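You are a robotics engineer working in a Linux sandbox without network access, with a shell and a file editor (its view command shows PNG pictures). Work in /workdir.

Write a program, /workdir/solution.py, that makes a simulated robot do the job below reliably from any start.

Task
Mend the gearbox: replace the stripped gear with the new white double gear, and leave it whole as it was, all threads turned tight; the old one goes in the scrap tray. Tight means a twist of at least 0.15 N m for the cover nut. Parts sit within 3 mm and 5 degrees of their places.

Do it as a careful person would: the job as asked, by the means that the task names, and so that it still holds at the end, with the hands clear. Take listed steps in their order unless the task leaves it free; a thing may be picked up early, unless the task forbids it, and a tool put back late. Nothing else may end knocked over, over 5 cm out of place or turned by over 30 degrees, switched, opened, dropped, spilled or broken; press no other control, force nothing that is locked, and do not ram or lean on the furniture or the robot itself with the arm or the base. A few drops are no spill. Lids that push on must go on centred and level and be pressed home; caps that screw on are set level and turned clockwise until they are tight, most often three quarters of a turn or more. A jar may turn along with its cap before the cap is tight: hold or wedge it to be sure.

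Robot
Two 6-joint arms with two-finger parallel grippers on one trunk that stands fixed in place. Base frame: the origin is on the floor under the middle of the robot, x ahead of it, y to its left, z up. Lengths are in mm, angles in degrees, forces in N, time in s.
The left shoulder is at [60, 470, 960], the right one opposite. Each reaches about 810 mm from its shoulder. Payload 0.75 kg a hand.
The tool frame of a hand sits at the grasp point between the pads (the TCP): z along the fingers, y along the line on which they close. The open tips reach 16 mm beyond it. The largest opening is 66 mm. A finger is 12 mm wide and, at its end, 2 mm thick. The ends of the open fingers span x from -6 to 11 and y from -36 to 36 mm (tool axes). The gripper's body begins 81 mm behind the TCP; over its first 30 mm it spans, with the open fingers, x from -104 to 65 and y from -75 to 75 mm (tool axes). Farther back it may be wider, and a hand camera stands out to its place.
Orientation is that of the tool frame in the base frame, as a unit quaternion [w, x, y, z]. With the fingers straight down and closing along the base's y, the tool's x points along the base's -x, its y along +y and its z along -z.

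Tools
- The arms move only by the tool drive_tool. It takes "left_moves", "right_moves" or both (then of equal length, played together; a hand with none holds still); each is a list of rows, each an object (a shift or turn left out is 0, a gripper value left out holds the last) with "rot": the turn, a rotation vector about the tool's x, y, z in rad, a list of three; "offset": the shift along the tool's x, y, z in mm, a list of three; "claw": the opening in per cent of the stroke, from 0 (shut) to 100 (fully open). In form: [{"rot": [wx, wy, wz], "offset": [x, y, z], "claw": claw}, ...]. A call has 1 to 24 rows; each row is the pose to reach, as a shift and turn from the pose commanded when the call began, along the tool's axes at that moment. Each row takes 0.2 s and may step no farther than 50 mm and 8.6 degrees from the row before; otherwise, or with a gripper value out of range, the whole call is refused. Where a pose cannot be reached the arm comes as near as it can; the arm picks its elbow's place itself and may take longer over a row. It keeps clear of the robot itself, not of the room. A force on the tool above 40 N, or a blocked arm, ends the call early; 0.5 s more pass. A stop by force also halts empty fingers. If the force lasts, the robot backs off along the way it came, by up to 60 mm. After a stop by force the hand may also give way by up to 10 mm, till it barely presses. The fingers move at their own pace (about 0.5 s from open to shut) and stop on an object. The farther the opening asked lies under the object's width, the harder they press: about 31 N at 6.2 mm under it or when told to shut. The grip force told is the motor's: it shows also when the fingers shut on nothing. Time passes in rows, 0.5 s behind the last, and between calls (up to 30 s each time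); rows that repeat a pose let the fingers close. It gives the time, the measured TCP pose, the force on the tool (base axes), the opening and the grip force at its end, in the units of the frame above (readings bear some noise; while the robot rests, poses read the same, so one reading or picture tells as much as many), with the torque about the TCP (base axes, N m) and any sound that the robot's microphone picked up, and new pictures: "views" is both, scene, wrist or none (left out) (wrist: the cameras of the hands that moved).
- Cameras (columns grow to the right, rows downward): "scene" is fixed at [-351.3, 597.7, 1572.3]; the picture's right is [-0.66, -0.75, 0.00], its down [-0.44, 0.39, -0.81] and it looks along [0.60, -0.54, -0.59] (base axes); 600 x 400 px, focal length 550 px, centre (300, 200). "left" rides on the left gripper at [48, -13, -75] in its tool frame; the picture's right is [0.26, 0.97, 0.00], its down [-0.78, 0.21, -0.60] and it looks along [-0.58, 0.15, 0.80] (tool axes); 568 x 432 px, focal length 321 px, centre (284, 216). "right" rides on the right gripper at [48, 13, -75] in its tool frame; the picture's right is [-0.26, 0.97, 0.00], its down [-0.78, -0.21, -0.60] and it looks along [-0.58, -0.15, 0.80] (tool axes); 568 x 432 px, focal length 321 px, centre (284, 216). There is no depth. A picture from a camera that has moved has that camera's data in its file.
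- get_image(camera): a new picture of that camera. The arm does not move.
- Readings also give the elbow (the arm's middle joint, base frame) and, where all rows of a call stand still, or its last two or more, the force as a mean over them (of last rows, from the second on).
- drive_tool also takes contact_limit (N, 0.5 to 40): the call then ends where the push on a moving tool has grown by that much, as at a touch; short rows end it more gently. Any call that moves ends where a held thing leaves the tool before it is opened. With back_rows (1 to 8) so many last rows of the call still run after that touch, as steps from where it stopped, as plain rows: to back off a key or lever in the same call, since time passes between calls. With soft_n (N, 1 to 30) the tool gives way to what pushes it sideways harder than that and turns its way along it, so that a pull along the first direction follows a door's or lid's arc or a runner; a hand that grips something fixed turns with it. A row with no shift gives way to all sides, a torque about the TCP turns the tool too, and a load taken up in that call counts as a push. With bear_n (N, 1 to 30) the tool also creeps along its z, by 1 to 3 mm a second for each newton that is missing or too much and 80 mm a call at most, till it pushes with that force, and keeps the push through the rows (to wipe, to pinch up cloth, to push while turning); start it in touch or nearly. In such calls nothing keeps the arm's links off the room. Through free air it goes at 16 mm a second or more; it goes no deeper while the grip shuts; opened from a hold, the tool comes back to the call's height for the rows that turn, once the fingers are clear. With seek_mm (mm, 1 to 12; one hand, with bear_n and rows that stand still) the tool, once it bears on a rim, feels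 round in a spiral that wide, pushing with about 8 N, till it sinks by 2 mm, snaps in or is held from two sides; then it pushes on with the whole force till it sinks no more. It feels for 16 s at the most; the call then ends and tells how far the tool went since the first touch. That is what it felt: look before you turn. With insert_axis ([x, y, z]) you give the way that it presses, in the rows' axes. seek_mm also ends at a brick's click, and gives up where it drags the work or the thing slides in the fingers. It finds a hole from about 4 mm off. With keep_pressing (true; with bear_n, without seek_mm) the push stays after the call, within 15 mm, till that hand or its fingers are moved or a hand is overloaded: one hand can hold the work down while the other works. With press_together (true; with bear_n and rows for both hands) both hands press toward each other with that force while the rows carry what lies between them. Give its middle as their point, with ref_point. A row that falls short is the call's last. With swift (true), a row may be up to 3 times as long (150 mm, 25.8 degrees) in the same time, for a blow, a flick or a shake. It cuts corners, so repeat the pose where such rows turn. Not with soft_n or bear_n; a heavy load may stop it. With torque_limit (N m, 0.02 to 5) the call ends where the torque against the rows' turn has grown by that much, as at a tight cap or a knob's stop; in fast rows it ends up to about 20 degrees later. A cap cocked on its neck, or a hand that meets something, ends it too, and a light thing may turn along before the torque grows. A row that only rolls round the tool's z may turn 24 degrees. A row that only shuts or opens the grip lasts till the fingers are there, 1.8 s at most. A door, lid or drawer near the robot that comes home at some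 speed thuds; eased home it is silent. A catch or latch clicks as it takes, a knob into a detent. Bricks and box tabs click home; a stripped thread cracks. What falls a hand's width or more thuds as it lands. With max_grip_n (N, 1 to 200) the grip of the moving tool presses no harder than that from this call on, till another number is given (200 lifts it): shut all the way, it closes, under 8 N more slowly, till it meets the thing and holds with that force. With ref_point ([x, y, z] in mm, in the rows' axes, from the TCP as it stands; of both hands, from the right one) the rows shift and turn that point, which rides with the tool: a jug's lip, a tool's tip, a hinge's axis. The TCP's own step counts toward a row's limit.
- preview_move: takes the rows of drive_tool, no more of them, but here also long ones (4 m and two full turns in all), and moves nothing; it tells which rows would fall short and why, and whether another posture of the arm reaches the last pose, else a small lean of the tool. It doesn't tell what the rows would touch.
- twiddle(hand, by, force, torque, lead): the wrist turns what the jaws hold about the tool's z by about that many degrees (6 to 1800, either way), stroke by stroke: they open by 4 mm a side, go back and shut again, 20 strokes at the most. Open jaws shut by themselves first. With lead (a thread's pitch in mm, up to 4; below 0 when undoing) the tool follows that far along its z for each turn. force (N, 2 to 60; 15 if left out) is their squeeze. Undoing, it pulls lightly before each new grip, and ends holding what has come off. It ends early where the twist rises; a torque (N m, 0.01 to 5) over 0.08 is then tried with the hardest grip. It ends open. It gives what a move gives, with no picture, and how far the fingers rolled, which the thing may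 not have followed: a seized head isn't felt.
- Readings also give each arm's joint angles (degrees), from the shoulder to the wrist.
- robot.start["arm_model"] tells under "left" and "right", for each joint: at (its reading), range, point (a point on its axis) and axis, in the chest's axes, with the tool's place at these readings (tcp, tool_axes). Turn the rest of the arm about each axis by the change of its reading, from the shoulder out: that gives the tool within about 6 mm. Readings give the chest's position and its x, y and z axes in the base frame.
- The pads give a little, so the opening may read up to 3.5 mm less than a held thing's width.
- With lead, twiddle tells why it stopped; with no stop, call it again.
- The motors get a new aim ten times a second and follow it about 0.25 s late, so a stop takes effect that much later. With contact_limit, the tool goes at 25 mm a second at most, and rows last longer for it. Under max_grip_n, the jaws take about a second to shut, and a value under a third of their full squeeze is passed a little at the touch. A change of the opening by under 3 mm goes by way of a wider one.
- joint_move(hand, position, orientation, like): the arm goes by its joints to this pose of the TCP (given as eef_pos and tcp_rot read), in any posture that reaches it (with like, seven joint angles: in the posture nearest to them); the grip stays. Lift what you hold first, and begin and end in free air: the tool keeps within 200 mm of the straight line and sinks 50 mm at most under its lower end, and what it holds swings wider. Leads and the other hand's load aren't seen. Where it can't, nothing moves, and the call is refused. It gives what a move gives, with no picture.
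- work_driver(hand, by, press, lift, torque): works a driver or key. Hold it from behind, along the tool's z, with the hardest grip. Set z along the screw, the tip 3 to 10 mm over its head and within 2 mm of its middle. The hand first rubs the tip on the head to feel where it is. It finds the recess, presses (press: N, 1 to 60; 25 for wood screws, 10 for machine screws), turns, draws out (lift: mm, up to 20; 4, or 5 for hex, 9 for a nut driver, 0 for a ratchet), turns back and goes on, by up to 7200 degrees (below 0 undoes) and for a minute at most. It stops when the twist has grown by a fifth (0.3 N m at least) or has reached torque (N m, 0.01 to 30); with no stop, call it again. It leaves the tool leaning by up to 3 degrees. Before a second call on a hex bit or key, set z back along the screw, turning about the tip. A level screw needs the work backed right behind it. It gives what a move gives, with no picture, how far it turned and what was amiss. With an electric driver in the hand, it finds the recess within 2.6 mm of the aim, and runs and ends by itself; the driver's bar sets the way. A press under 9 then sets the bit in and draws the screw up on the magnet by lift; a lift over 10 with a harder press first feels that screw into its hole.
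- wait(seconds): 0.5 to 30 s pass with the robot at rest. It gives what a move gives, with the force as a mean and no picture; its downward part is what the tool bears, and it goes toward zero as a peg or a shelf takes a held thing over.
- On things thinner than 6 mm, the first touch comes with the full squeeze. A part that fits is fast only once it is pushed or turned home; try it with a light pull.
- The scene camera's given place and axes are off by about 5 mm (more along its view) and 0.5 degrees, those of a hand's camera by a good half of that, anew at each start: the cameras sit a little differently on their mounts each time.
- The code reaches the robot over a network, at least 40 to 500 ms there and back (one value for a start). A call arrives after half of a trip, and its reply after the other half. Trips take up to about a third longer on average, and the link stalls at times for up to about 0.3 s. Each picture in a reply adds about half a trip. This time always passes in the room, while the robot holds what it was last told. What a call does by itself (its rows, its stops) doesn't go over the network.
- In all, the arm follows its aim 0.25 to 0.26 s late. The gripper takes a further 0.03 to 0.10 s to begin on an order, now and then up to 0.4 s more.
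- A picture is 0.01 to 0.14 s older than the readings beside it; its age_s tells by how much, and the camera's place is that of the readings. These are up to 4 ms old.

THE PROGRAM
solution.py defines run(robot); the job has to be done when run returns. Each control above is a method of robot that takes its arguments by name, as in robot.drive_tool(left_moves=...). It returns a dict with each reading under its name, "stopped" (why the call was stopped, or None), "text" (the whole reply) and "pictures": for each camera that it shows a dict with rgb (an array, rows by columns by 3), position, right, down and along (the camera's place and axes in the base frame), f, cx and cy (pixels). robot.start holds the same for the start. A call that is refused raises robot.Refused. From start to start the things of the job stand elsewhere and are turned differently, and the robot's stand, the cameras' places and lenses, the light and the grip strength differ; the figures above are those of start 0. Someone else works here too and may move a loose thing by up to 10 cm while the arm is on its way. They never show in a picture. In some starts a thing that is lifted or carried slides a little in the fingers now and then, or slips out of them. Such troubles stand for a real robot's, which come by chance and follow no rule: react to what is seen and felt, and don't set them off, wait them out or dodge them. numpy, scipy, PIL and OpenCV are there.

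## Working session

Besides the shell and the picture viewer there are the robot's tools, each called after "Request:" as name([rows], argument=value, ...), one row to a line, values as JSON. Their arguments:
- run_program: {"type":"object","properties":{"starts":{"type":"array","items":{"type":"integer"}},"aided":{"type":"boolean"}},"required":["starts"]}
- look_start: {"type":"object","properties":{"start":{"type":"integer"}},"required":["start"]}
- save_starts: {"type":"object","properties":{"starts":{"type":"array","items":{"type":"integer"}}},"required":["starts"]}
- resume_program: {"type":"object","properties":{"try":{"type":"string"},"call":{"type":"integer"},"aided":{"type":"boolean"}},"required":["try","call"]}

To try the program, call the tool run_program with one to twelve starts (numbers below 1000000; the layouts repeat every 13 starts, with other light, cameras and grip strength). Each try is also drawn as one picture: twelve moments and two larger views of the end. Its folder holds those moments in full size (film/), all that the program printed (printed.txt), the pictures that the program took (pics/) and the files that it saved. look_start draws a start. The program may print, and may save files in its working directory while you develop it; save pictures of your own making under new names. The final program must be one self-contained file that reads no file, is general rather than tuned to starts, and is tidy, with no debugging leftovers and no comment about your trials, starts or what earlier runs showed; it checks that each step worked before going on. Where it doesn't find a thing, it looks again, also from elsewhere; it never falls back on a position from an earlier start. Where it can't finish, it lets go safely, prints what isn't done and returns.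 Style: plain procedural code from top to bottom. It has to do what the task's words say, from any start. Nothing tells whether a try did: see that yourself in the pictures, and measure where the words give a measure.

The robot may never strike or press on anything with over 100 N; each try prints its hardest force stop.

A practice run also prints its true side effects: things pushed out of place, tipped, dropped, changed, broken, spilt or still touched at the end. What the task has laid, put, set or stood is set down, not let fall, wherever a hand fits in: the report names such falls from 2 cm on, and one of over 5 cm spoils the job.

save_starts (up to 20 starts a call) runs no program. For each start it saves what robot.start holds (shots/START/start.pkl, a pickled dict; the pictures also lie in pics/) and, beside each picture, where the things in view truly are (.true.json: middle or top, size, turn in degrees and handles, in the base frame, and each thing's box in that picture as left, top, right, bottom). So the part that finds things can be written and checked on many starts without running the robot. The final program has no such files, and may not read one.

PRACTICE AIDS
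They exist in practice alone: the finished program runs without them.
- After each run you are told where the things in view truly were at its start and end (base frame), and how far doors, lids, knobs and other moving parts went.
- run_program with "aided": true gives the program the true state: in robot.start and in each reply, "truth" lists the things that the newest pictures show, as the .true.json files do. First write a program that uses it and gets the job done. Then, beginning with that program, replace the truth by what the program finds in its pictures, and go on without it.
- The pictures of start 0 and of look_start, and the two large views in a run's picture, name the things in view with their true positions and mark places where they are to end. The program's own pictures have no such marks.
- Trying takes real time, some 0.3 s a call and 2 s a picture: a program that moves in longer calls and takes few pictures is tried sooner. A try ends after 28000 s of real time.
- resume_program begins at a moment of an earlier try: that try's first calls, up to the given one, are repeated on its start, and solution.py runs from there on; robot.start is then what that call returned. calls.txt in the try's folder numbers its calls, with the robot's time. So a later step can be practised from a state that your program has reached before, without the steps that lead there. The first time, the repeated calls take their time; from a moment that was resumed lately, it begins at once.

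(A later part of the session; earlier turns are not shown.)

```bash
cd /workdir/dev; cat job.py
```

```text
# ---------------------------------------------------------------- taking and setting down

NUTS = ("left nut", "right nut")
THREAD = 6.0
STROKE = 330.0
ADVANCE = 0.91
TIGHT = 0.15
AJAR = 50


def seat(name, z=None):
    level = SEATS[name][1] + STATE["slack"].get(name, 0.0)
    return STATE["where"]["gearbox"] @ shift(SEATS[name][0], 0, level if z is None else z)


def entry(name):
    return SHAFT_TOP if name.endswith("gear") else STUD_TOP


def hover(name):
    return seat(name, entry(name) + 4.5)


def height(hand):
    return held_pose(hand)[2, 3] - STATE["where"]["gearbox"][2, 3]


def holder(name):
    return next((hand for hand in HANDS if STATE[hand]["holds"] == name), None)


def opening(name):
    return 100 if name == "cover" else AJAR


def grip_pose(hand, name, P, tilt, flip=0, aside=0):
    """The hand's pose for a part at P, however that slants: on the hub of a gear, else low on its sides.
    aside shifts the grip along the cover (mm), or turns it round any other part (degrees)."""
    tips = {"nut": 4.5, "cover": 2.5}.get(kind(name), HEIGHTS[kind(name)] - 10)
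    z = tips + 5.5 * np.cos(np.radians(tilt)) + 6 * np.sin(np.radians(abs(tilt)))
    x, yaw = (aside, heading(P) + flip) if name == "cover" else (0, bearing(hand, P) + aside)
    level = upright(P, P[2, 3])
    return P @ inv(level) @ tool_pose(apply(level, [x, 0, z]), yaw, tilt, (3, 0, 10.5))


def choose_grip(name, *places, hands=HANDS):
    """The hand, and the least tilt, with which a part can be held at all of the places."""
    options = []
    for hand in hands:
        for flip in (0, 180) if name == "cover" else (0,):
            for tilt in range(0, 49, 2):
                poses = [grip_pose(hand, name, P, tilt, flip) for P in places]
                if all(within_reach(hand, T) for T in poses):
                    longest, swing = max(stretch(hand, T) for T in poses), max(swing_of(hand, T) for T in poses)
                    options.append((10 * tilt + 0.1 * longest + 0.2 * swing, hand, tilt, flip))
                    break
    return min(options)[1:] if options else None


def come_down(hand, name, goal, tolerance, claw=None, back=(55, 22)):
    """Approaches goal(), which follows what is seen of the named thing, and settles there.
    An empty hand comes along its fingers, a full one from straight above."""
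    def short(by):
        T = shift(z=by) @ goal() if STATE[hand]["holds"] else goal() @ shift(z=-by)
        return raised(hand, T, T[2, 3])

    make_room_for(hand)
    for _ in range(2):
        known = goal()
        travel(hand, short(back[0]), claw)
        expect(hand, name, FAR)
        if apart(known, goal()) < 10:
            break
    lower(hand, short(back[1]))
    expect(hand, name)
    lower(hand, goal())
    relax(hand)
    for _ in range(3):
        expect(hand, name)
        known = tool(hand)
        if settle(hand, goal(), *tolerance) and np.linalg.norm(known[:3, 3] - tool(hand)[:3, 3]) < 8:
            return
    raise Failed(f"the {hand} hand does not settle at the {name}")


def shut_on(hand, name):
    why = set_claw(hand, 0)
    size = {"nut": 21, "cover": 43}.get(kind(name), 17)
    if why or abs(width(hand) - size) > 2.5 + 1.5 * (name == "cover"):
        set_claw(hand, opening(name))
        lift(hand, 30)
        raise Failed(f"the fingers missed the {name}")


def take_hold(hand, name, P):
    shut_on(hand, name)
    grip = inv(tool(hand)) @ P
    grip[1, 3] = 0.0
    if name != "cover":
        grip = grip @ spin(facing(tool(hand)) - heading(P))
    STATE[hand].update(holds=name, grip=grip)


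def let_go(hand, name):
    STATE[hand]["holds"] = None
    relax(hand)
    set_claw(hand, opening(name))
    lift(hand, 35)


def placing(hand, P, swing=0.0):
    """The hand's pose that has the held part at P. With a round part it faces away from the shoulder, plus swing."""
    T = P @ inv(STATE[hand]["grip"])
    if STATE[hand]["holds"] == "cover":
        return T
    return about(P[:3, 3], spin(bearing(hand, P) + swing - facing(T))[:3, :3]) @ T


def touch_down(hand, P):
    """Lowers the held part from above P until it meets something, and tells whether it then stands at P."""
    goal = shift(z=-5 - 8 / stiffness(hand)) @ placing(hand, P)
    for limit in (8, 12, 16, 20):
        stopped = follow(hand, [aim_for(hand, goal)], pace=5, contact_limit=limit)
        touching, above = stopped or push(hand) > 3, held_pose(hand)[2, 3] - P[2, 3]
        if push(hand) > 5 or above < (2.5 if touching else -7):
            break
        if not stopped:
            goal = shift(z=-6) @ goal
    return touching and -7 < above < 9


def park(hand, next_hand=None):
    name = STATE[hand]["holds"]
    make_room_for(hand)
    P = parking_place(hand, next_hand or hand)
    travel(hand, shift(z=35) @ placing(hand, P))
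    look(hand)
    if not touch_down(hand, P):
        STATE["blocked"].append((name, P))
        lift(hand, 30)
        raise Failed(f"the {name} does not come to stand on the table")
    STATE["where"][name] = upright(held_pose(hand), TABLE)
    let_go(hand, name)
    check(hand, name)


def finger_room(name, T):
    """How far the open fingers of a hand at T stay from the things beside the named part."""
    room = clearance(np.ones((len(MAP_X), len(MAP_Y)), np.uint8), name)
    spans = 0.33 * opening(name) + np.array([4, 12])
    return room_at(room, upright(T @ shift(z=12), 0), grid((0,), (*spans, *-spans)))


def fouling(name, T):
    """How deep a hand at T, closing on the named part, reaches into the gearbox or the table."""
    gap = 0.33 * opening(name)
    tips = [(x, y, 16) for x in (-2, 4, 10) for y in (gap + 3, gap - 3, 24 if name == "cover" else 11)]
    shanks = [(x, gap + 9 - 0.4 * z, z) for x in (-14, 0, 14) for z in (0, -15, -30, -45)]
    half = np.array(tips + shanks + [(x, y, -81) for x in range(-100, 66, 15) for y in range(0, 76, 15)], float)
    u, v, z = apply(inv(STATE["where"]["gearbox"]) @ T, np.vstack([half, half * [1, -1, 1]])).T
    solids = [(-STUD_X, 9, STUD_TOP), (STUD_X, 9, STUD_TOP), (PINION_X, 15, 14)]
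    solids += [(x, 6, SHAFT_TOP) for x in (MIDDLE_X, BLUE_X)]
    for x, bottom in (SEATS[part] for part in STATE["fitted"] if part.endswith("gear")):
        solids += [(x, 29, bottom + 10), (x, 12, HUB_TOP)]
    top = np.where((abs(u) < 90) & (abs(v) < 38), 0.0, TABLE - PLATE - 5)
    for x, radius, level in solids:
        top = np.where(np.hypot(u - x, v) < radius, np.maximum(top, level), top)
    return np.clip(top - z, 0, 10).sum()


def pick_up(name, hand, tilt, flip):
    def grip(aside):
        return grip_pose(hand, name, STATE["where"][name], tilt, flip, aside)

    def merit(aside):
        T = grip(aside)
        return within_reach(hand, T), min(12, finger_room(name, T)) - fouling(name, T) - 0.04 * abs(aside)

    margin = 3.0 * (name == "cover")
    choices = range(-50, 51, 10) if name == "cover" else range(-120, 121, 15)
    roomiest = max(choices, key=merit)
    come_down(hand, name, lambda: shift(z=margin) @ grip(roomiest), (2.0, 2.2), opening(name))
    if margin:
        sink(hand, margin + 3)
    take_hold(hand, name, STATE["where"][name])
    del STATE["where"][name]
    lift(hand, 30)
    look(hand)


def fetch(name, target):
    """Gets a part into a hand that can take it to target(), setting it down nearer on the way if need be."""
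    for _ in range(4):
        hand = holder(name)
        if hand and within_reach(hand, placing(hand, target()), 8):
            return hand
        nearest = min(HANDS, key=lambda h: stretch(h, grip_pose(h, name, target(), 0)))
        if hand:
            park(hand, nearest)
        if kind(name) == "nut":
            bring_within_reach()
        grip = choose_grip(name, STATE["where"][name], target())
        if not grip or grip[1] > (0 if kind(name) == "nut" else 48):
            grip = choose_grip(name, STATE["where"][name], hands=[nearest]) or choose_grip(name, STATE["where"][name])
        if not grip:
            break
        pick_up(name, *grip)
    raise Failed(f"the {name} lies out of reach")


def parking_place(hand, next_hand):
    """A clear place on the table for the held part, not far off and well within reach of the next hand.
    The nuts leave the widest spaces to the larger parts, and a gear, which can roll, keeps away from the edge."""
    name, here = STATE[hand]["holds"], tool(hand)
    top = table_top()
    room, from_edge = clearance(bare_wood() & top, name), inside(top)
    outline = np.vstack([footprint(name), grid((0,), (-45, 45) if name == "cover" else (-22, 22))])
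    offset, places = heading(held_pose(hand)) - facing(here), []
    for x, y in grid(np.arange(290, 640, 10), np.arange(-560, 561, 10)):
        place = shift(x, y, TABLE)
        from_box = from_gearbox(place)
        if from_box < 85 or room_at(room, place) < 18 or distance(hand, place) < 260:
            continue
        merit = 0.4 * min(from_box, 120) - 0.12 * apart(place, here) - 0.25 * max(0, distance(next_hand, place) - 470)
        merit += 0.4 * min(room_at(from_edge, place), 130 if name.endswith("gear") else 45)
        for swing in range(-80, 81, 20) if name == "cover" else (0,):
            P = place @ spin(bearing(hand, place) + swing + offset)
            gap = room_at(room, P, outline)
            if gap >= 4:
                waste = 0.8 * gap * (kind(name) == "nut")
                places.append((merit + 20 * np.log(min(gap, 40)) - waste - 0.03 * abs(swing), P))
    for _, P in sorted(places, key=lambda item: -item[0]):
        if stretch(hand, placing(hand, P)) < REACH - 15:
            return P
    raise Failed(f"there is no room on the table for the {name}")


# ---------------------------------------------------------------- sliding the gearbox

def stud_stretch(hand, box, name):
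    return stretch(hand, grip_pose(hand, name, box @ shift(SEATS[name][0], 0, STUD_TOP + 4.5), 0))


def studs_stretch(box):
    return max(min(stud_stretch(hand, box, name) for hand in HANDS) for name in NUTS)


def nearer_place():
    """The clear place closest to the gearbox's own at which an upright hand reaches each stud."""
    room = clearance(table_top(), "gearbox")
    shifts = [(x, y, a) for x in range(-120, 21, 5) for y in range(-80, 81, 5) for a in range(-18, 19, 6)]
    for x, y, a in sorted(shifts, key=lambda s: np.hypot(s[0], s[1]) + 0.8 * abs(s[2])):
        P = shift(x, y) @ STATE["home"] @ spin(a)
        if room_at(room, P, footprint("gearbox")) > 12 and studs_stretch(P) < REACH - 10:
            return P
    raise Failed("there is no room to draw the gearbox nearer")


def slide_gearbox(destination):
    """Takes the gearbox by its cover and slides it over the table to destination()."""
    grip = choose_grip("cover", seat("cover"), destination() @ shift(z=SEATS["cover"][1]))
    if not grip:
        raise Failed("the gearbox is out of reach")
    hand, tilt, flip = grip
    come_down(hand, "gearbox", lambda: grip_pose(hand, "cover", seat("cover"), tilt, flip), (3, 2.2), 100)
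    box, goal = STATE["where"]["gearbox"], destination()
    shut_on(hand, "cover")
    in_hand = inv(upright(tool(hand), 0)) @ box
    for share in (1, 0.7, 0.7):
        rest = share * unstep(inv(box) @ upright(goal, box[2, 3]))
        follow(hand, [box @ step(rest) @ inv(box) @ STATE[hand]["aim"]], pace=5, turn_pace=2)
        box = STATE["where"]["gearbox"] = upright(tool(hand), 0) @ in_hand
        if apart(box, goal) < 6:
            break
    follow(hand, [aim_for(hand, shift(z=-2) @ tool(hand))])
    let_go(hand, "cover")
    check(hand, "gearbox")


def bring_within_reach():
    if studs_stretch(STATE["where"]["gearbox"]) > REACH:
        slide_gearbox(nearer_place)


def slide_back():
    for _ in range(3):
        off = inv(STATE["home"]) @ STATE["where"]["gearbox"]
        if apart(off, shift()) < 25 and abs(heading(off)) < 16:
            return
        slide_gearbox(lambda: STATE["home"])
    raise Failed("the gearbox does not stay in its place")


# ---------------------------------------------------------------- the cover nuts

def round_nut(hand, name, yaw, pad=0.2):
    """The pose that has the pads round a nut on its stud, and their tips clear of the cover."""
    T = tool_pose(seat(name, COVER_TOP + 6.5 + 0.6 * STATE["slack"][name])[:3, 3], yaw, 0, (pad, 0, 16))
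    if stretch(hand, T) > REACH + 10:
        raise Failed(f"the {name} is too far away")
    return T


def go_to_nut(name):
    bring_within_reach()
    hand = min(HANDS, key=lambda h: stud_stretch(h, STATE["where"]["gearbox"], name))
    way = bearing(hand, seat(name))
    yaw = way + wrap(heading(seat(name)) - way, 180)
    come_down(hand, "gearbox", lambda: round_nut(hand, name, yaw), (3, 2.2), AJAR)
    return hand


def new_grip(hand, name, at_roll, pad=0.2):
    """Opens, rolls back, centres the fingers on the nut as it is then seen and shuts them again."""
    send(hand, [(STILL, AJAR)] + rolling(at_roll - roll(hand), AJAR))
    view = look(hand)
    sight(hand, "gearbox", view=view)
    known = seat(name)
    T, share = best(fit_thing(view, name, known, (doubt, 0.8, 0.15, 0)) for doubt in (2.5, 6))
    if share > 0.55:
        STATE["where"]["gearbox"] = shift(*(T - known)[:2, 3]) @ STATE["where"]["gearbox"]
    elif STATE["slack"][name] > THREAD - 2:
        STATE["fitted"].remove(name)
        STATE[hand]["lost"] = (name, upright(known, TABLE))
    if share <= 0.55 or not settle(hand, round_nut(hand, name, facing(tool(hand)), pad), 1.1, 2.5):
        leave_nut(hand)
        raise Failed(f"the fingers are not round the {name}")
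    shut_on(hand, name)


def leave_nut(hand):
    relax(hand)
    send(hand, [(STILL, AJAR)] + rolling(-roll(hand), AJAR))
    lift(hand, 35)
    check(hand, "gearbox")


def unscrew(hand, name):
    """Turns a nut a little past the end of its thread and keeps hold of it."""
    for _ in range(int(np.ceil((THREAD + 0.3 - STATE["slack"][name]) / ADVANCE))):
        new_grip(hand, name, STROKE / 2)
        if not STATE["slack"][name]:
            press(hand, 10)
            send(hand, rolling(-40, pace=6))
            relax(hand)
        send(hand, rolling(-STROKE / 2 - roll(hand)))
        STATE["slack"][name] = min(THREAD, STATE["slack"][name] + ADVANCE)


def tighten(name):
    hand = go_to_nut(name)
    for _ in range(12):
        new_grip(hand, name, -STROKE / 2)
        why = send(hand, rolling(STROKE, pace=23.9 if STATE["slack"][name] > 2 else 13.8), torque_limit=0.1)
        STATE["slack"][name] = max(0.0, STATE["slack"][name] - ADVANCE * (roll(hand) / STROKE + 0.5))
        if why and pull_tight(hand, name):
            break
    else:
        leave_nut(hand)
        raise Failed(f"the {name} does not come tight")
    leave_nut(hand)
    if STATE["slack"][name] > 2.5:
        remove(name)
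        raise Failed(f"the {name} jammed before it was down")
    STATE["slack"][name] = 0.0


def pull_tight(hand, name):
    """Turns a nut slowly till it takes the full twist, and then somewhat farther. Tells whether it came to that.
    Up to the full twist the hand presses down, so that the gearbox stays put."""
    for _ in range(3):
        new_grip(hand, name, min(roll(hand), 80), 3.2)
        press(hand, 8)
        if not send(hand, rolling(60, pace=3), torque_limit=TIGHT):
            return False
        send(hand, rolling(18, pace=3))
        if twist(hand) > TIGHT + 0.06:
            break
    return True


# ---------------------------------------------------------------- taking off and putting on

def draw_off(hand, name):
    """Lifts the held part clear of its pin. One that takes the gearbox along is set back and let go."""
    back, level = eased(hand, 0), height(hand)
    lift(hand, entry(name) - level + 12)
    stuck = push(hand) < -8
    if not stuck:
        if kind(name) == "nut":
            back = back @ spin(-roll(hand))
            send(hand, rolling(-roll(hand)))
        view = look(hand)
        box, share = fit_thing(view, "gearbox", STATE["where"]["gearbox"], LOOSE)
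        if share <= 0.55 or (inv(box) @ held_pose(hand))[2, 3] > entry(name):
            return check(hand, "gearbox", view)
    follow(hand, [back], pace=5)
    STATE["fitted"].add(name)
    if kind(name) == "nut":
        STATE["slack"][name] = THREAD - 1.5 * ADVANCE
    elif level > SEATS[name][1] + 2.5:
        STATE["slack"][name] = level - SEATS[name][1]
    let_go(hand, name)
    raise Failed(f"the {name} has not come free")


def take_off(name, onward=None):
    """Lifts a part off the gearbox, in a grip that also suits the place where it goes next."""
    if kind(name) == "nut":
        hand = go_to_nut(name)
        unscrew(hand, name)
    else:
        grip = choose_grip(name, seat(name), *([] if onward is None else [onward])) or choose_grip(name, seat(name))
        if not grip:
            raise Failed(f"the {name} is out of reach")
        hand, tilt, flip = grip
        come_down(hand, "gearbox", lambda: grip_pose(hand, name, seat(name), tilt, flip), (1.8, 2.2), opening(name))
    take_hold(hand, name, seat(name))
    STATE["fitted"].remove(name)
    if kind(name) != "nut":
        STATE["slack"].pop(name, None)
    draw_off(hand, name)
    return hand


def twisted(hand, angle):
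    """The aim, turned about the held part's own axis."""
    aim = STATE[hand]["aim"]
    return about(held_pose(hand)[:3, 3] - tool(hand)[:3, 3] + aim[:3, 3], spin(angle)[:3, :3]) @ aim


def press_on(hand, turns=(0,), rest=2, **options):
    """Bears down on the held part while turning it to each of the angles."""
    down = -STATE[hand]["aim"][2, :3]
    follow(hand, [twisted(hand, angle) for angle in turns], rest=rest, bear_n=5, insert_axis=down.tolist(), **options)


def centre_again(hand, name, point, angle=0):
    """Takes the load off a part that sticks, brings that point of the tool over its pin and turns it on a little."""
    follow(hand, [eased(hand, 0.9 * play(hand))])
    nudge(hand, seat(name)[:3, 3] - apply(tool(hand), point), 0)
    follow(hand, [twisted(hand, angle)])
    poise(hand)


def work_home(hand, name):
    """Presses the held part down its pins, feeling for their tips and for the gaps between teeth."""
    home, before = SEATS[name][1], np.inf
    pinch = apply(STATE[hand]["grip"], [0, 0, HEIGHTS[name] - 5])
    poise(hand)
    press_on(hand, rest=int((entry(name) - home) / 3) + 5)
    for tries_left in range(11, -1, -1):
        sight(hand, "gearbox")
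        level, miss = height(hand), apart(held_pose(hand), seat(name))
        if miss > 6 or level < home + 2.2 or not tries_left:
            return miss <= 6 and level < home + 2.2
        if level > entry(name) - 3:
            if miss > 1.5:
                centre_again(hand, name, STATE[hand]["grip"][:3, 3])
            press_on(hand, seek_mm=4)
        elif name == "cover":
            press_on(hand, (1.5, -1.5, 0), turn_pace=0.5)
        else:
            if level > before - 2 or slant(held_pose(hand)) > 3.5:
                centre_again(hand, name, pinch, 5)
            press_on(hand, (10, -10, 0), turn_pace=3)
        before = level


def holds_fast(hand):
    """Pulls lightly on the held part and tells whether it stays put or takes up the gearbox's weight."""
    level = tool(hand)[2, 3]
    follow(hand, [eased(hand, 0.6 * play(hand))])
    for _ in range(16):
        follow(hand, [shift(z=2.5) @ STATE[hand]["aim"]])
        rise = tool(hand)[2, 3] - level
        if push(hand) < -8 or rise > 9:
            break
    fast = push(hand) < -6.5 or rise < 6
    if fast and rise > 1.5:
        follow(hand, [eased(hand, -rise)], pace=8)
    return fast


def start_thread(hand, name):
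    """Sets the held nut on its stud and turns it on a little. Tells whether the thread has caught."""
    poise(hand)
    press_on(hand, rest=6)
    sight(hand, "gearbox")
    miss = apart(held_pose(hand), seat(name))
    if miss > 2:
        centre_again(hand, name, STATE[hand]["grip"][:3, 3])
    if miss > 1.5 or height(hand) > STUD_TOP - 1:
        press_on(hand, seek_mm=4)
    press(hand, 4)
    if roll(hand) > 10:
        follow(hand, [twisted(hand, angle) for angle in np.linspace(0, roll(hand) - 10, 5)[1:]])
    follow(hand, [twisted(hand, -angle) for angle in range(15, 151, 15)], torque_limit=TIGHT)
    return holds_fast(hand)


def best_swing(hand, name):
    """The held part hides least of the gearbox where the camera looks across it."""
    across = wrap(heading(seat(name)) + 90 - bearing(hand, seat(name)), 180)
    for swing in np.linspace(np.clip(across, -60, 60), 0, 7):
        if stretch(hand, placing(hand, hover(name), swing)) < REACH + 2:
            break
    return swing


def put_on(name):
    hand = fetch(name, lambda: hover(name))
    swing = best_swing(hand, name)
    come_down(hand, "gearbox", lambda: placing(hand, hover(name), swing), (0.8, 2.5, 0.4 if name == "cover" else 10),
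              back=(42, 18))
    if not (start_thread if kind(name) == "nut" else work_home)(hand, name):
        draw_off(hand, name)
        park(hand)
        raise Failed(f"the {name} did not go on")
    if kind(name) == "nut":
        STATE["slack"][name] = THREAD - 0.3
    STATE["fitted"].add(name)
    let_go(hand, name)
    check(hand, "gearbox")


def remove(name):
    hand = take_off(name) if name in STATE["fitted"] else holder(name)
    if hand:
        park(hand)
    else:
        visit(min(HANDS, key=lambda h: distance(h, STATE["where"][name])), name)


def scrap(name):
    def floor():
        return upright(STATE["where"]["tray"], TABLE + 4)

    if name in STATE["fitted"]:
        take_off(name, floor())
    hand = fetch(name, floor)
    visit(hand, "tray")
    hand = fetch(name, floor)
    travel(hand, shift(z=40) @ placing(hand, floor()))
    look(hand)
    if not touch_down(hand, floor()):
        lift(hand, 30)
        raise Failed(f"the {name} does not stand in the tray")
    STATE["where"][name] = upright(held_pose(hand), TABLE + 4)
    let_go(hand, name)
    visit(hand, "tray")
    check(hand, name)
    if apart(STATE["where"][name], floor()) > 32:
        raise Failed(f"the {name} is not in the tray")


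def refit(name):
    if name in STATE["fitted"] and kind(name) != "nut" and name in STATE["slack"]:
        take_off(name)
    if name not in STATE["fitted"]:
        put_on(name)
    if kind(name) == "nut":
        tighten(name)


def back_on_its_pin(hand, name):
    """Looks whether a part has slipped straight down its pin, and notes how far."""
    view = view_from_above(hand, seat(name), 190)
    sight(hand, "gearbox", FAR, view)
    T, share = best(fit_thing(view, name, seat(name, z), spread) for spread in ((1, 1.5, 1, 1), (4, 4, 5, 3))
                    for z in np.arange(SEATS[name][1], entry(name) + 1, 4))
    wrong_colour = name.endswith("gear") and not has_its_colour(view, name, T)
    if share < 0.6 or wrong_colour or slant(T) > 6 or apart(T, seat(name)) > 4:
        return False
    above = T[2, 3] - seat(name, SEATS[name][1])[2, 3]
    if kind(name) != "nut" and above > 2.5:
        STATE["slack"][name] = above
    STATE["fitted"].add(name)
    STATE["where"].pop(name, None)
    return True


def recover(hand):
    """Finds the part that has slipped out of the hand. One that lies askew or close by the gearbox is picked up."""
    name, last = STATE[hand]["lost"]
    lift(hand, 30)
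    if apart(last, seat(name)) > 30 or not back_on_its_pin(hand, name):
        STATE["where"][name] = last
        search(hand, name, fallen=kind(name) != "nut")
        P = STATE["where"][name]
        grip = choose_grip(name, P)
        if grip and (lies_askew(name, P) or from_gearbox(P) < 75):
            pick_up(name, *grip)
    STATE[hand]["lost"] = None


def attempt(action, *arguments):
    """Does a step, beginning it anew from how things then are whenever something goes wrong."""
    for tries_left in range(4, -1, -1):
        try:
            for hand in HANDS:
                if STATE[hand]["lost"] and action != withdraw:
                    recover(hand)
            return action(*arguments)
        except Failed as trouble:
            if not tries_left:
                raise
            print("Once more:", trouble)


def withdraw(hand):
    """Sets down what the hand holds and takes the hand out of the way."""
    if STATE[hand]["holds"]:
        park(hand)
    if width(hand) < 30:
        relax(hand)
        set_claw(hand, AJAR)
    retire(hand)


def run(robot):
    STATE.update(robot=robot, reply=robot.start, where={}, views=[], blocked=[],
                 slack=dict.fromkeys(NUTS, 0.0), fitted={*NUTS, "cover", "blue gear", "stripped gear"})
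    set_up_arms(robot.start)
    steps = [(remove, name) for name in (*NUTS, "cover", "blue gear")] + [(scrap, "stripped gear")]
    steps += [(refit, name) for name in ("white gear", "blue gear", "cover", *NUTS[::-1])] + [(slide_back,)]
    try:
        survey()
        while steps:
            attempt(*steps[0])
            steps.pop(0)
    except Failed as trouble:
        print("Stopped:", trouble)
        print("Not done:", "; ".join(" ".join((action.__name__, *names)) for action, *names in steps))
    for hand in sorted(HANDS, key=lambda h: tool(h)[2, 3]):
        try:
            attempt(withdraw, hand)
        except Failed as trouble:
            print(f"The {hand} hand is not clear:", trouble)
```

```bash
cd /workdir/dev; cat core.py models.py
```

```text
"""Mends the gearbox: nuts, cover and blue gear come off, the stripped gear goes in the scrap tray,
the white gear goes on, and all is put back with the nuts tight.

Things are found by colour and placed by fitting their edges in the hands' pictures, so that the fingers are steered
by what their own camera sees. A step that goes wrong begins anew from how things then are.
Lengths are in mm, angles in degrees; a pose is a 4 x 4 matrix.
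"""
import cv2
import numpy as np
from scipy.ndimage import gaussian_filter, gaussian_filter1d, map_coordinates
from scipy.spatial.transform import Rotation

TABLE = 720.0
DOWN = np.diag([-1.0, 1.0, -1.0])
STATE = {}


# ---------------------------------------------------------------- geometry

def turn(vector):
    return Rotation.from_rotvec(vector).as_matrix()


def turn_vector(R):
    return Rotation.from_matrix(R).as_rotvec()


def frame(p=(0, 0, 0), R=np.eye(3)):
    T = np.eye(4)
    T[:3, :3], T[:3, 3] = R, p
    return T


def shift(x=0.0, y=0.0, z=0.0):
    return frame((x, y, z))


def spin(degrees):
    return frame(R=turn([0, 0, np.radians(degrees)]))


def inv(T):
    return np.linalg.inv(T)


def apply(T, points):
    return np.asarray(points, float) @ T[:3, :3].T + T[:3, 3]


def step(x):
    return frame(x[:3], turn(x[3:]))


def unstep(T):
    return np.r_[T[:3, 3], turn_vector(T[:3, :3])]


def heading(T):
    return np.degrees(np.arctan2(T[1, 0], T[0, 0]))


def wrap(degrees, period=360.0):
    return (degrees + period / 2) % period - period / 2


def apart(A, B):
    return np.hypot(*(A[:2, 3] - B[:2, 3]))


def about(point, R):
    return frame(point) @ frame(R=R) @ inv(frame(point))


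def upright(T, z):
    return shift(T[0, 3], T[1, 3], z) @ spin(heading(T))


def read_pose(reply, hand):
    w, x, y, z = reply[hand + "_tcp_rot"]
    return frame(reply[hand + "_eef_pos"], Rotation.from_quat([x, y, z, w]).as_matrix())


# ---------------------------------------------------------------- pictures

def make_view(picture):
    axes = np.array([picture["right"], picture["down"], picture["along"]]).T
    rgb = np.asarray(picture["rgb"], float)
    smooth = gaussian_filter(rgb, (0.6, 0.6, 0))
    return {"pose": frame(picture["position"], Rotation.from_matrix(axes).as_matrix()),
            "f": picture["f"], "centre": np.array([picture["cx"], picture["cy"]]) - 0.5, "rgb": smooth,
            "light": np.log(smooth.mean(2) + 25),
            "red": 2.5 * (smooth[..., 0] - smooth[..., 2]) / (smooth[..., 0] + smooth[..., 2] + 40),
            "free": np.ones(rgb.shape[:2], np.uint8), "haze": np.ones(rgb.shape[:2], np.float32)}


def project(view, points):
    c = apply(inv(view["pose"]), points)
    return c[..., :2] / np.maximum(c[..., 2:], 1.0) * view["f"] + view["centre"]


def sample(image, pixels, outside=0.0):
    return map_coordinates(image, [pixels[..., 1], pixels[..., 0]], order=1, cval=outside, output=float)


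def finger_points(width, side):
    shape = np.array([[9, 0, 16], [-1.4, 0, 16], [8.3, 2.2, 16], [-1.4, 2, 16], [17, 0, -40], [-18, 0, -40],
                      [20, 25, -40], [-18, 25, -40], [20, 0, -58], [-26, 0, -58], [22, 34, -58], [-26, 34, -58.0]])
    return (shape + [0, width / 2, 0]) * [1, side, 1]


def hull_of(view, points):
    return cv2.convexHull(np.clip(project(view, points), -3000, 3000).astype(np.int32))


def hide(view, points, margin=3):
    hull = hull_of(view, points)
    cv2.fillConvexPoly(view["free"], hull, 0)
    cv2.polylines(view["free"], [hull], True, 0, 2 * margin)


# ---------------------------------------------------------------- edge models
# An edge point is a row: place (3), direction (3; the body lies to its left seen from above), how much
# lighter and how much redder the outside is expected to be (0, 0: any contrast).

DARK, BRIGHT, GREY, RED, ANY = (1, 0), (-1, 0), (0, 1), (0, -1), (0, 0)


def edges(points, directions, look):
    points = np.asarray(points, float)
    return np.c_[points, np.broadcast_to(directions, points.shape), np.tile(look, (len(points), 1))]


def line(a, b, look, spacing=3.0):
    a, b = np.array(a, float), np.array(b, float)
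    length = np.linalg.norm(b - a)
    count = max(2, int(length / spacing))
    return edges(a + np.outer((np.arange(count) + 0.5) / count, b - a), (b - a) / length, look)


def circle(x, y, z, radius, look, count=24, first=0.0, span=2 * np.pi):
    a = first + span * (np.arange(count) + 0.5) / count
    out = np.c_[np.cos(a), np.sin(a), 0 * a]
    return edges(out * radius + [x, y, z], np.cross([0, 0, 1], out), look)


def rectangle(half_x, half_y, z, corner, look):
    x, y = half_x - corner, half_y - corner
    return np.vstack([line((half_x, -y, z), (half_x, y, z), look), line((x, half_y, z), (-x, half_y, z), look),
                      line((-half_x, y, z), (-half_x, -y, z), look), line((-x, -half_y, z), (x, -half_y, z), look)])


def cylinder(eye, x, y, radius, bottom, top, outline, rim, count=12):
    """The outline of an upright cylinder as seen from the eye, and the near rim of its top."""
    toward = np.arctan2(eye[1] - y, eye[0] - x)
    half = np.arccos(min(1.0, radius / np.hypot(eye[0] - x, eye[1] - y)))
    parts = [circle(x, y, top, radius, outline, count, toward + half, 2 * np.pi - 2 * half)]
    if half > 0.5:
        parts += [circle(x, y, top, radius, rim, count, toward - half, 2 * half),
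                  circle(x, y, bottom, radius, outline, count, toward - half, 2 * half)]
        for side, (a, b) in ((1, (bottom, top)), (-1, (top, bottom))):
            u, v = x + radius * np.cos(toward + side * half), y + radius * np.sin(toward + side * half)
            parts.append(line((u, v, a), (u, v, b), outline))
    return np.vstack(parts)


def unhidden(model, eye, solids):
    """Drops the edge points that lie behind one of the upright cylinders (x, y, radius, bottom, top)."""
    P = model[:, :3]
    keep = np.ones(len(P), bool)
    for x, y, radius, bottom, top in solids:
        for z in np.linspace(bottom, top, int((top - bottom) / 2) + 2):
            hit = P[:, :2] + (eye[:2] - P[:, :2]) * ((z - P[:, 2]) / (eye[2] - P[:, 2]))[:, None]
            keep &= (P[:, 2] > z - 0.5) | (np.hypot(hit[:, 0] - x, hit[:, 1] - y) > radius)
    return model[keep]


def edge_profiles(view, T, model, reach):
    """Edge strength across each visible edge point, and how the point moves across with the body's pose."""
    P = model[:, :3]
    at = project(view, apply(T, P))
    along = project(view, apply(T, P + 0.5 * model[:, 3:6])) - at
    length = np.linalg.norm(along, axis=1)
    seen = (sample(view["free"], at) > 0.9) & (length > 0.3 * np.median(length))
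    model, P, at, along = model[seen], P[seen], at[seen], along[seen] / length[seen, None]
    across = np.c_[-along[:, 1], along[:, 0]]
    offsets = np.arange(-reach, reach + 0.01, 0.5)
    spots = at[:, None] + np.arange(-reach - 1, reach + 1.01, 0.5)[:, None] * across[:, None]
    rise = []
    for name in ("light", "red"):
        value = sum(sample(view[name], spots + k * along[:, None]) for k in (-1, 0, 1)) / 3
        rise.append(value[:, 4:] - value[:, :-4])
    free = sample(view["free"], spots) > 0.9
    look = model[:, 6:8]
    strength = np.where(look.any(1)[:, None], look[:, :1] * rise[0] + look[:, 1:] * rise[1], np.hypot(*rise))
    strength = np.maximum(strength, 0) * (free[:, 4:] & free[:, :-4]) * sample(view["haze"], spots[:, 2:-2])
    size = [0.1] * 3 + [0.001] * 3
    slopes = [((project(view, apply(T @ step(np.eye(6)[k] * size[k]), P)) - at) * across).sum(1) / size[k]
              for k in range(6)]
    return offsets, strength, np.array(slopes).T, model


def fit(view, T, build, spread):
    """Fits an edge model to a picture. build(eye) gives the model; spread is the doubt about T in the body's axes
    (mm and degrees). Returns the pose, the share of the visible points that lie on an edge, and their number.
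    The share is marked down unless the edges hold the body both lengthwise and crosswise."""
    sigma = np.r_[spread[:3], np.radians(spread[3:])]
    guess = T
    scale = view["f"] / np.linalg.norm(T[:3, 3] - view["pose"][:3, 3])
    reach = int(np.clip(2.5 * scale * max(spread[:2]) + 4, 6, 45))
    offsets, strength, slopes, model = edge_profiles(view, T, build(apply(inv(T), view["pose"][:3, 3])), reach)
    if len(slopes) < 12:
        return T, 0.0, 0
    gain = gaussian_filter1d(strength / (strength + 0.08), 1.5, axis=1)
    gain -= gain.mean(1, keepdims=True)
    random = np.random.default_rng(0)
    tries = random.normal(size=(3000, 6)) * sigma
    for _ in range(7):
        index = np.clip(np.rint(2 * (tries @ slopes.T + reach)).astype(int), 0, len(offsets) - 1)
        score = gain[np.arange(len(slopes)), index].sum(1) - 0.5 * ((tries / sigma) ** 2).sum(1)
        kept = tries[np.argsort(-score)[:40]]
        mixed = kept[random.integers(40, size=(3, 1000))]
        tries = np.vstack([kept, mixed[0] + 0.5 * (mixed[1] - mixed[2])])
    T = T @ step(kept[0])
    for tolerance in (2.5, 1.8, 1.2, 1.0):
        offsets, strength, slopes, model = edge_profiles(view, T, build(apply(inv(T), view["pose"][:3, 3])), 5)
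        if len(slopes) < 12:
            return guess, 0.0, 0
        inner = strength[:, 1:-1]
        peaks = (inner >= strength[:, :-2]) & (inner > strength[:, 2:])
        bend = np.minimum(strength[:, :-2] - 2 * inner + strength[:, 2:], -1e-9)
        places = offsets[1:-1] + 0.25 * np.clip((strength[:, :-2] - strength[:, 2:]) / bend, -2, 2)
        worth = peaks * inner ** 2 / (inner ** 2 + 0.05 ** 2)
        x, before = np.zeros(6), unstep(inv(guess) @ T)
        for _ in range(5):
            weight = worth * np.exp(-0.5 * ((places - (slopes @ x)[:, None]) / tolerance) ** 2)
            pick = np.arange(len(slopes)), weight.argmax(1)
            weighted = slopes.T * weight[pick] / 0.8 ** 2
            x = np.linalg.solve(weighted @ slopes + np.diag(sigma ** -2.0),
                                weighted @ places[pick] - before / sigma ** 2)
        T = T @ step(x)
    telling = slopes[:, :2] ** 2
    return T, min(weight[pick].mean(), *(1.4 * weight[pick] @ telling / telling.sum(0))), len(slopes)


# ---------------------------------------------------------------- the parts
# Gearbox frame: origin in the middle of the plate's top, x toward the blue gear's end, z up.
# Loose parts have their origin in the middle of their underside.

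PLATE = TABLE + 45.0
STUD_X, MIDDLE_X, BLUE_X, PINION_X = 76.0, -6.0, 32.0, -44.0
COVER_TOP, HUB_TOP, SHAFT_TOP, STUD_TOP = 44.5, 35.6, 42.0, 53.0
SEATS = {"left nut": (-STUD_X, COVER_TOP), "right nut": (STUD_X, COVER_TOP), "cover": (0.0, COVER_TOP - 8),
         "blue gear": (BLUE_X, 11.6), "stripped gear": (MIDDLE_X, 0.6), "white gear": (MIDDLE_X, 0.6)}
HEIGHTS = {"nut": 14.1, "cover": 8.0, "blue gear": 24.0, "stripped gear": 35.0, "white gear": 35.0, "tray": 28.0}


def kind(name):
    return "nut" if name.endswith("nut") else name


def nut_edges(eye, x=0.0, z=0.0):
    return np.vstack([cylinder(eye, x, 0, 10.45, z + 3.9, z + 14.1, DARK, BRIGHT, 16),
                      circle(x, 0, z + 14.1, 3.1, DARK, 10)])


def gear_edges(eye, height):
    tooth = np.array([[25.2, -1.55, 10], [27.0, -0.95, 10], [27.9, 0, 10], [27.0, 0.95, 10], [25.2, 1.55, 10]])
    ways = np.array([[0.98, 0.2, 0], [0.9, 0.43, 0], [0, 1, 0], [-0.9, 0.43, 0], [-0.98, 0.2, 0]])
    wheel = np.vstack([edges(apply(spin(a), tooth), apply(spin(a), ways), ANY) for a in np.arange(26) * 360 / 26])
    solids = [(0, 0, 9.5, 10, height)] + [(0, 0, 13.5, 10, 22)] * (height > 30)
    return np.vstack([unhidden(wheel, eye, solids), circle(0, 0, height, 8.9, ANY, 36),
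                      circle(0, 0, height, 3.3, DARK, 20)])


def outline(eye, top, bottom):
    """The outline of a flat body, given its upper and lower rim: the lower one where that faces the eye."""
    near = [((eye - rim[:, :3]) * np.cross(rim[:, 3:6], [0, 0, 1])).sum(1) > 0 for rim in (top, bottom)]
    return np.vstack([top[~near[0]], bottom[near[1]]])


def cover_outline(eye, z):
    return outline(eye, rectangle(88, 22, z + 8, 8, ANY), rectangle(88, 22, z, 8, ANY))


def cover_edges(eye):
    holes = [circle(x, 0, 8, 3.4, ANY, 12) for x in (-STUD_X, MIDDLE_X, BLUE_X, STUD_X)]
    return np.vstack([cover_outline(eye, 0)] + holes)


def box_edges(eye):
    fitted = STATE["fitted"]
    model = [rectangle(88.2, 36.1, 0, 4, GREY)]
    solids = [(PINION_X, 0, 14, 1, 13)]
    for name in ("left nut", "right nut"):
        x = SEATS[name][0]
        solids.append((x, 0, 5.5, 0, 36))
        if name in fitted:
            z = COVER_TOP + STATE["slack"][name]
            model.append(nut_edges(eye, x, z))
            solids.append((x, 0, 9.9, z + 4.5, z + 13.5))
        else:
            model.append(pin_edges(eye, x, COVER_TOP if "cover" in fitted else 38, STUD_TOP - 1.5))
    if "cover" in fitted:
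        model.append(cover_outline(eye, COVER_TOP - 8))
    for x, names in ((MIDDLE_X, {"stripped gear", "white gear"}), (BLUE_X, {"blue gear"})):
        if names & fitted:
            z = SEATS[min(names)][1]
            solids.append((x, 0, 28, z, z + 10))
        if "cover" not in fitted:
            model.append(pin_edges(eye, x, HUB_TOP if names & fitted else 14, SHAFT_TOP - 1.2))
            model += [circle(x, 0, HUB_TOP, 8.9, ANY)] * len(names & fitted)
    return unhidden(np.vstack(model), eye, solids)


def pin_edges(eye, x, bottom, top):
    return cylinder(eye, x, 0, 3.0, bottom, top, ANY, ANY, 6)


def part_edges(name, eye):
    if name == "gearbox":
        return box_edges(eye)
    if name == "tray":
        return outline(eye, rectangle(47.6, 57.6, 28, 8, RED), rectangle(47, 57, 0, 8, RED))
    if name == "cover":
        return cover_edges(eye)
    return nut_edges(eye) if kind(name) == "nut" else gear_edges(eye, HEIGHTS[name])


def finger_edges(width):
    corners = np.array([[11.66, 8.75, 0], [8.31, 2.23, 16], [9, 0, 16], [-1.4, 0, 16], [-6, 0, 0]]) + [0, width / 2, 0]
    return np.vstack([line(*(corners * [1, side, 1])[[a, b][::side]], DARK, 1.0)
                      for side in (1, -1) for a, b in ((0, 1), (2, 3), (3, 4))])
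```

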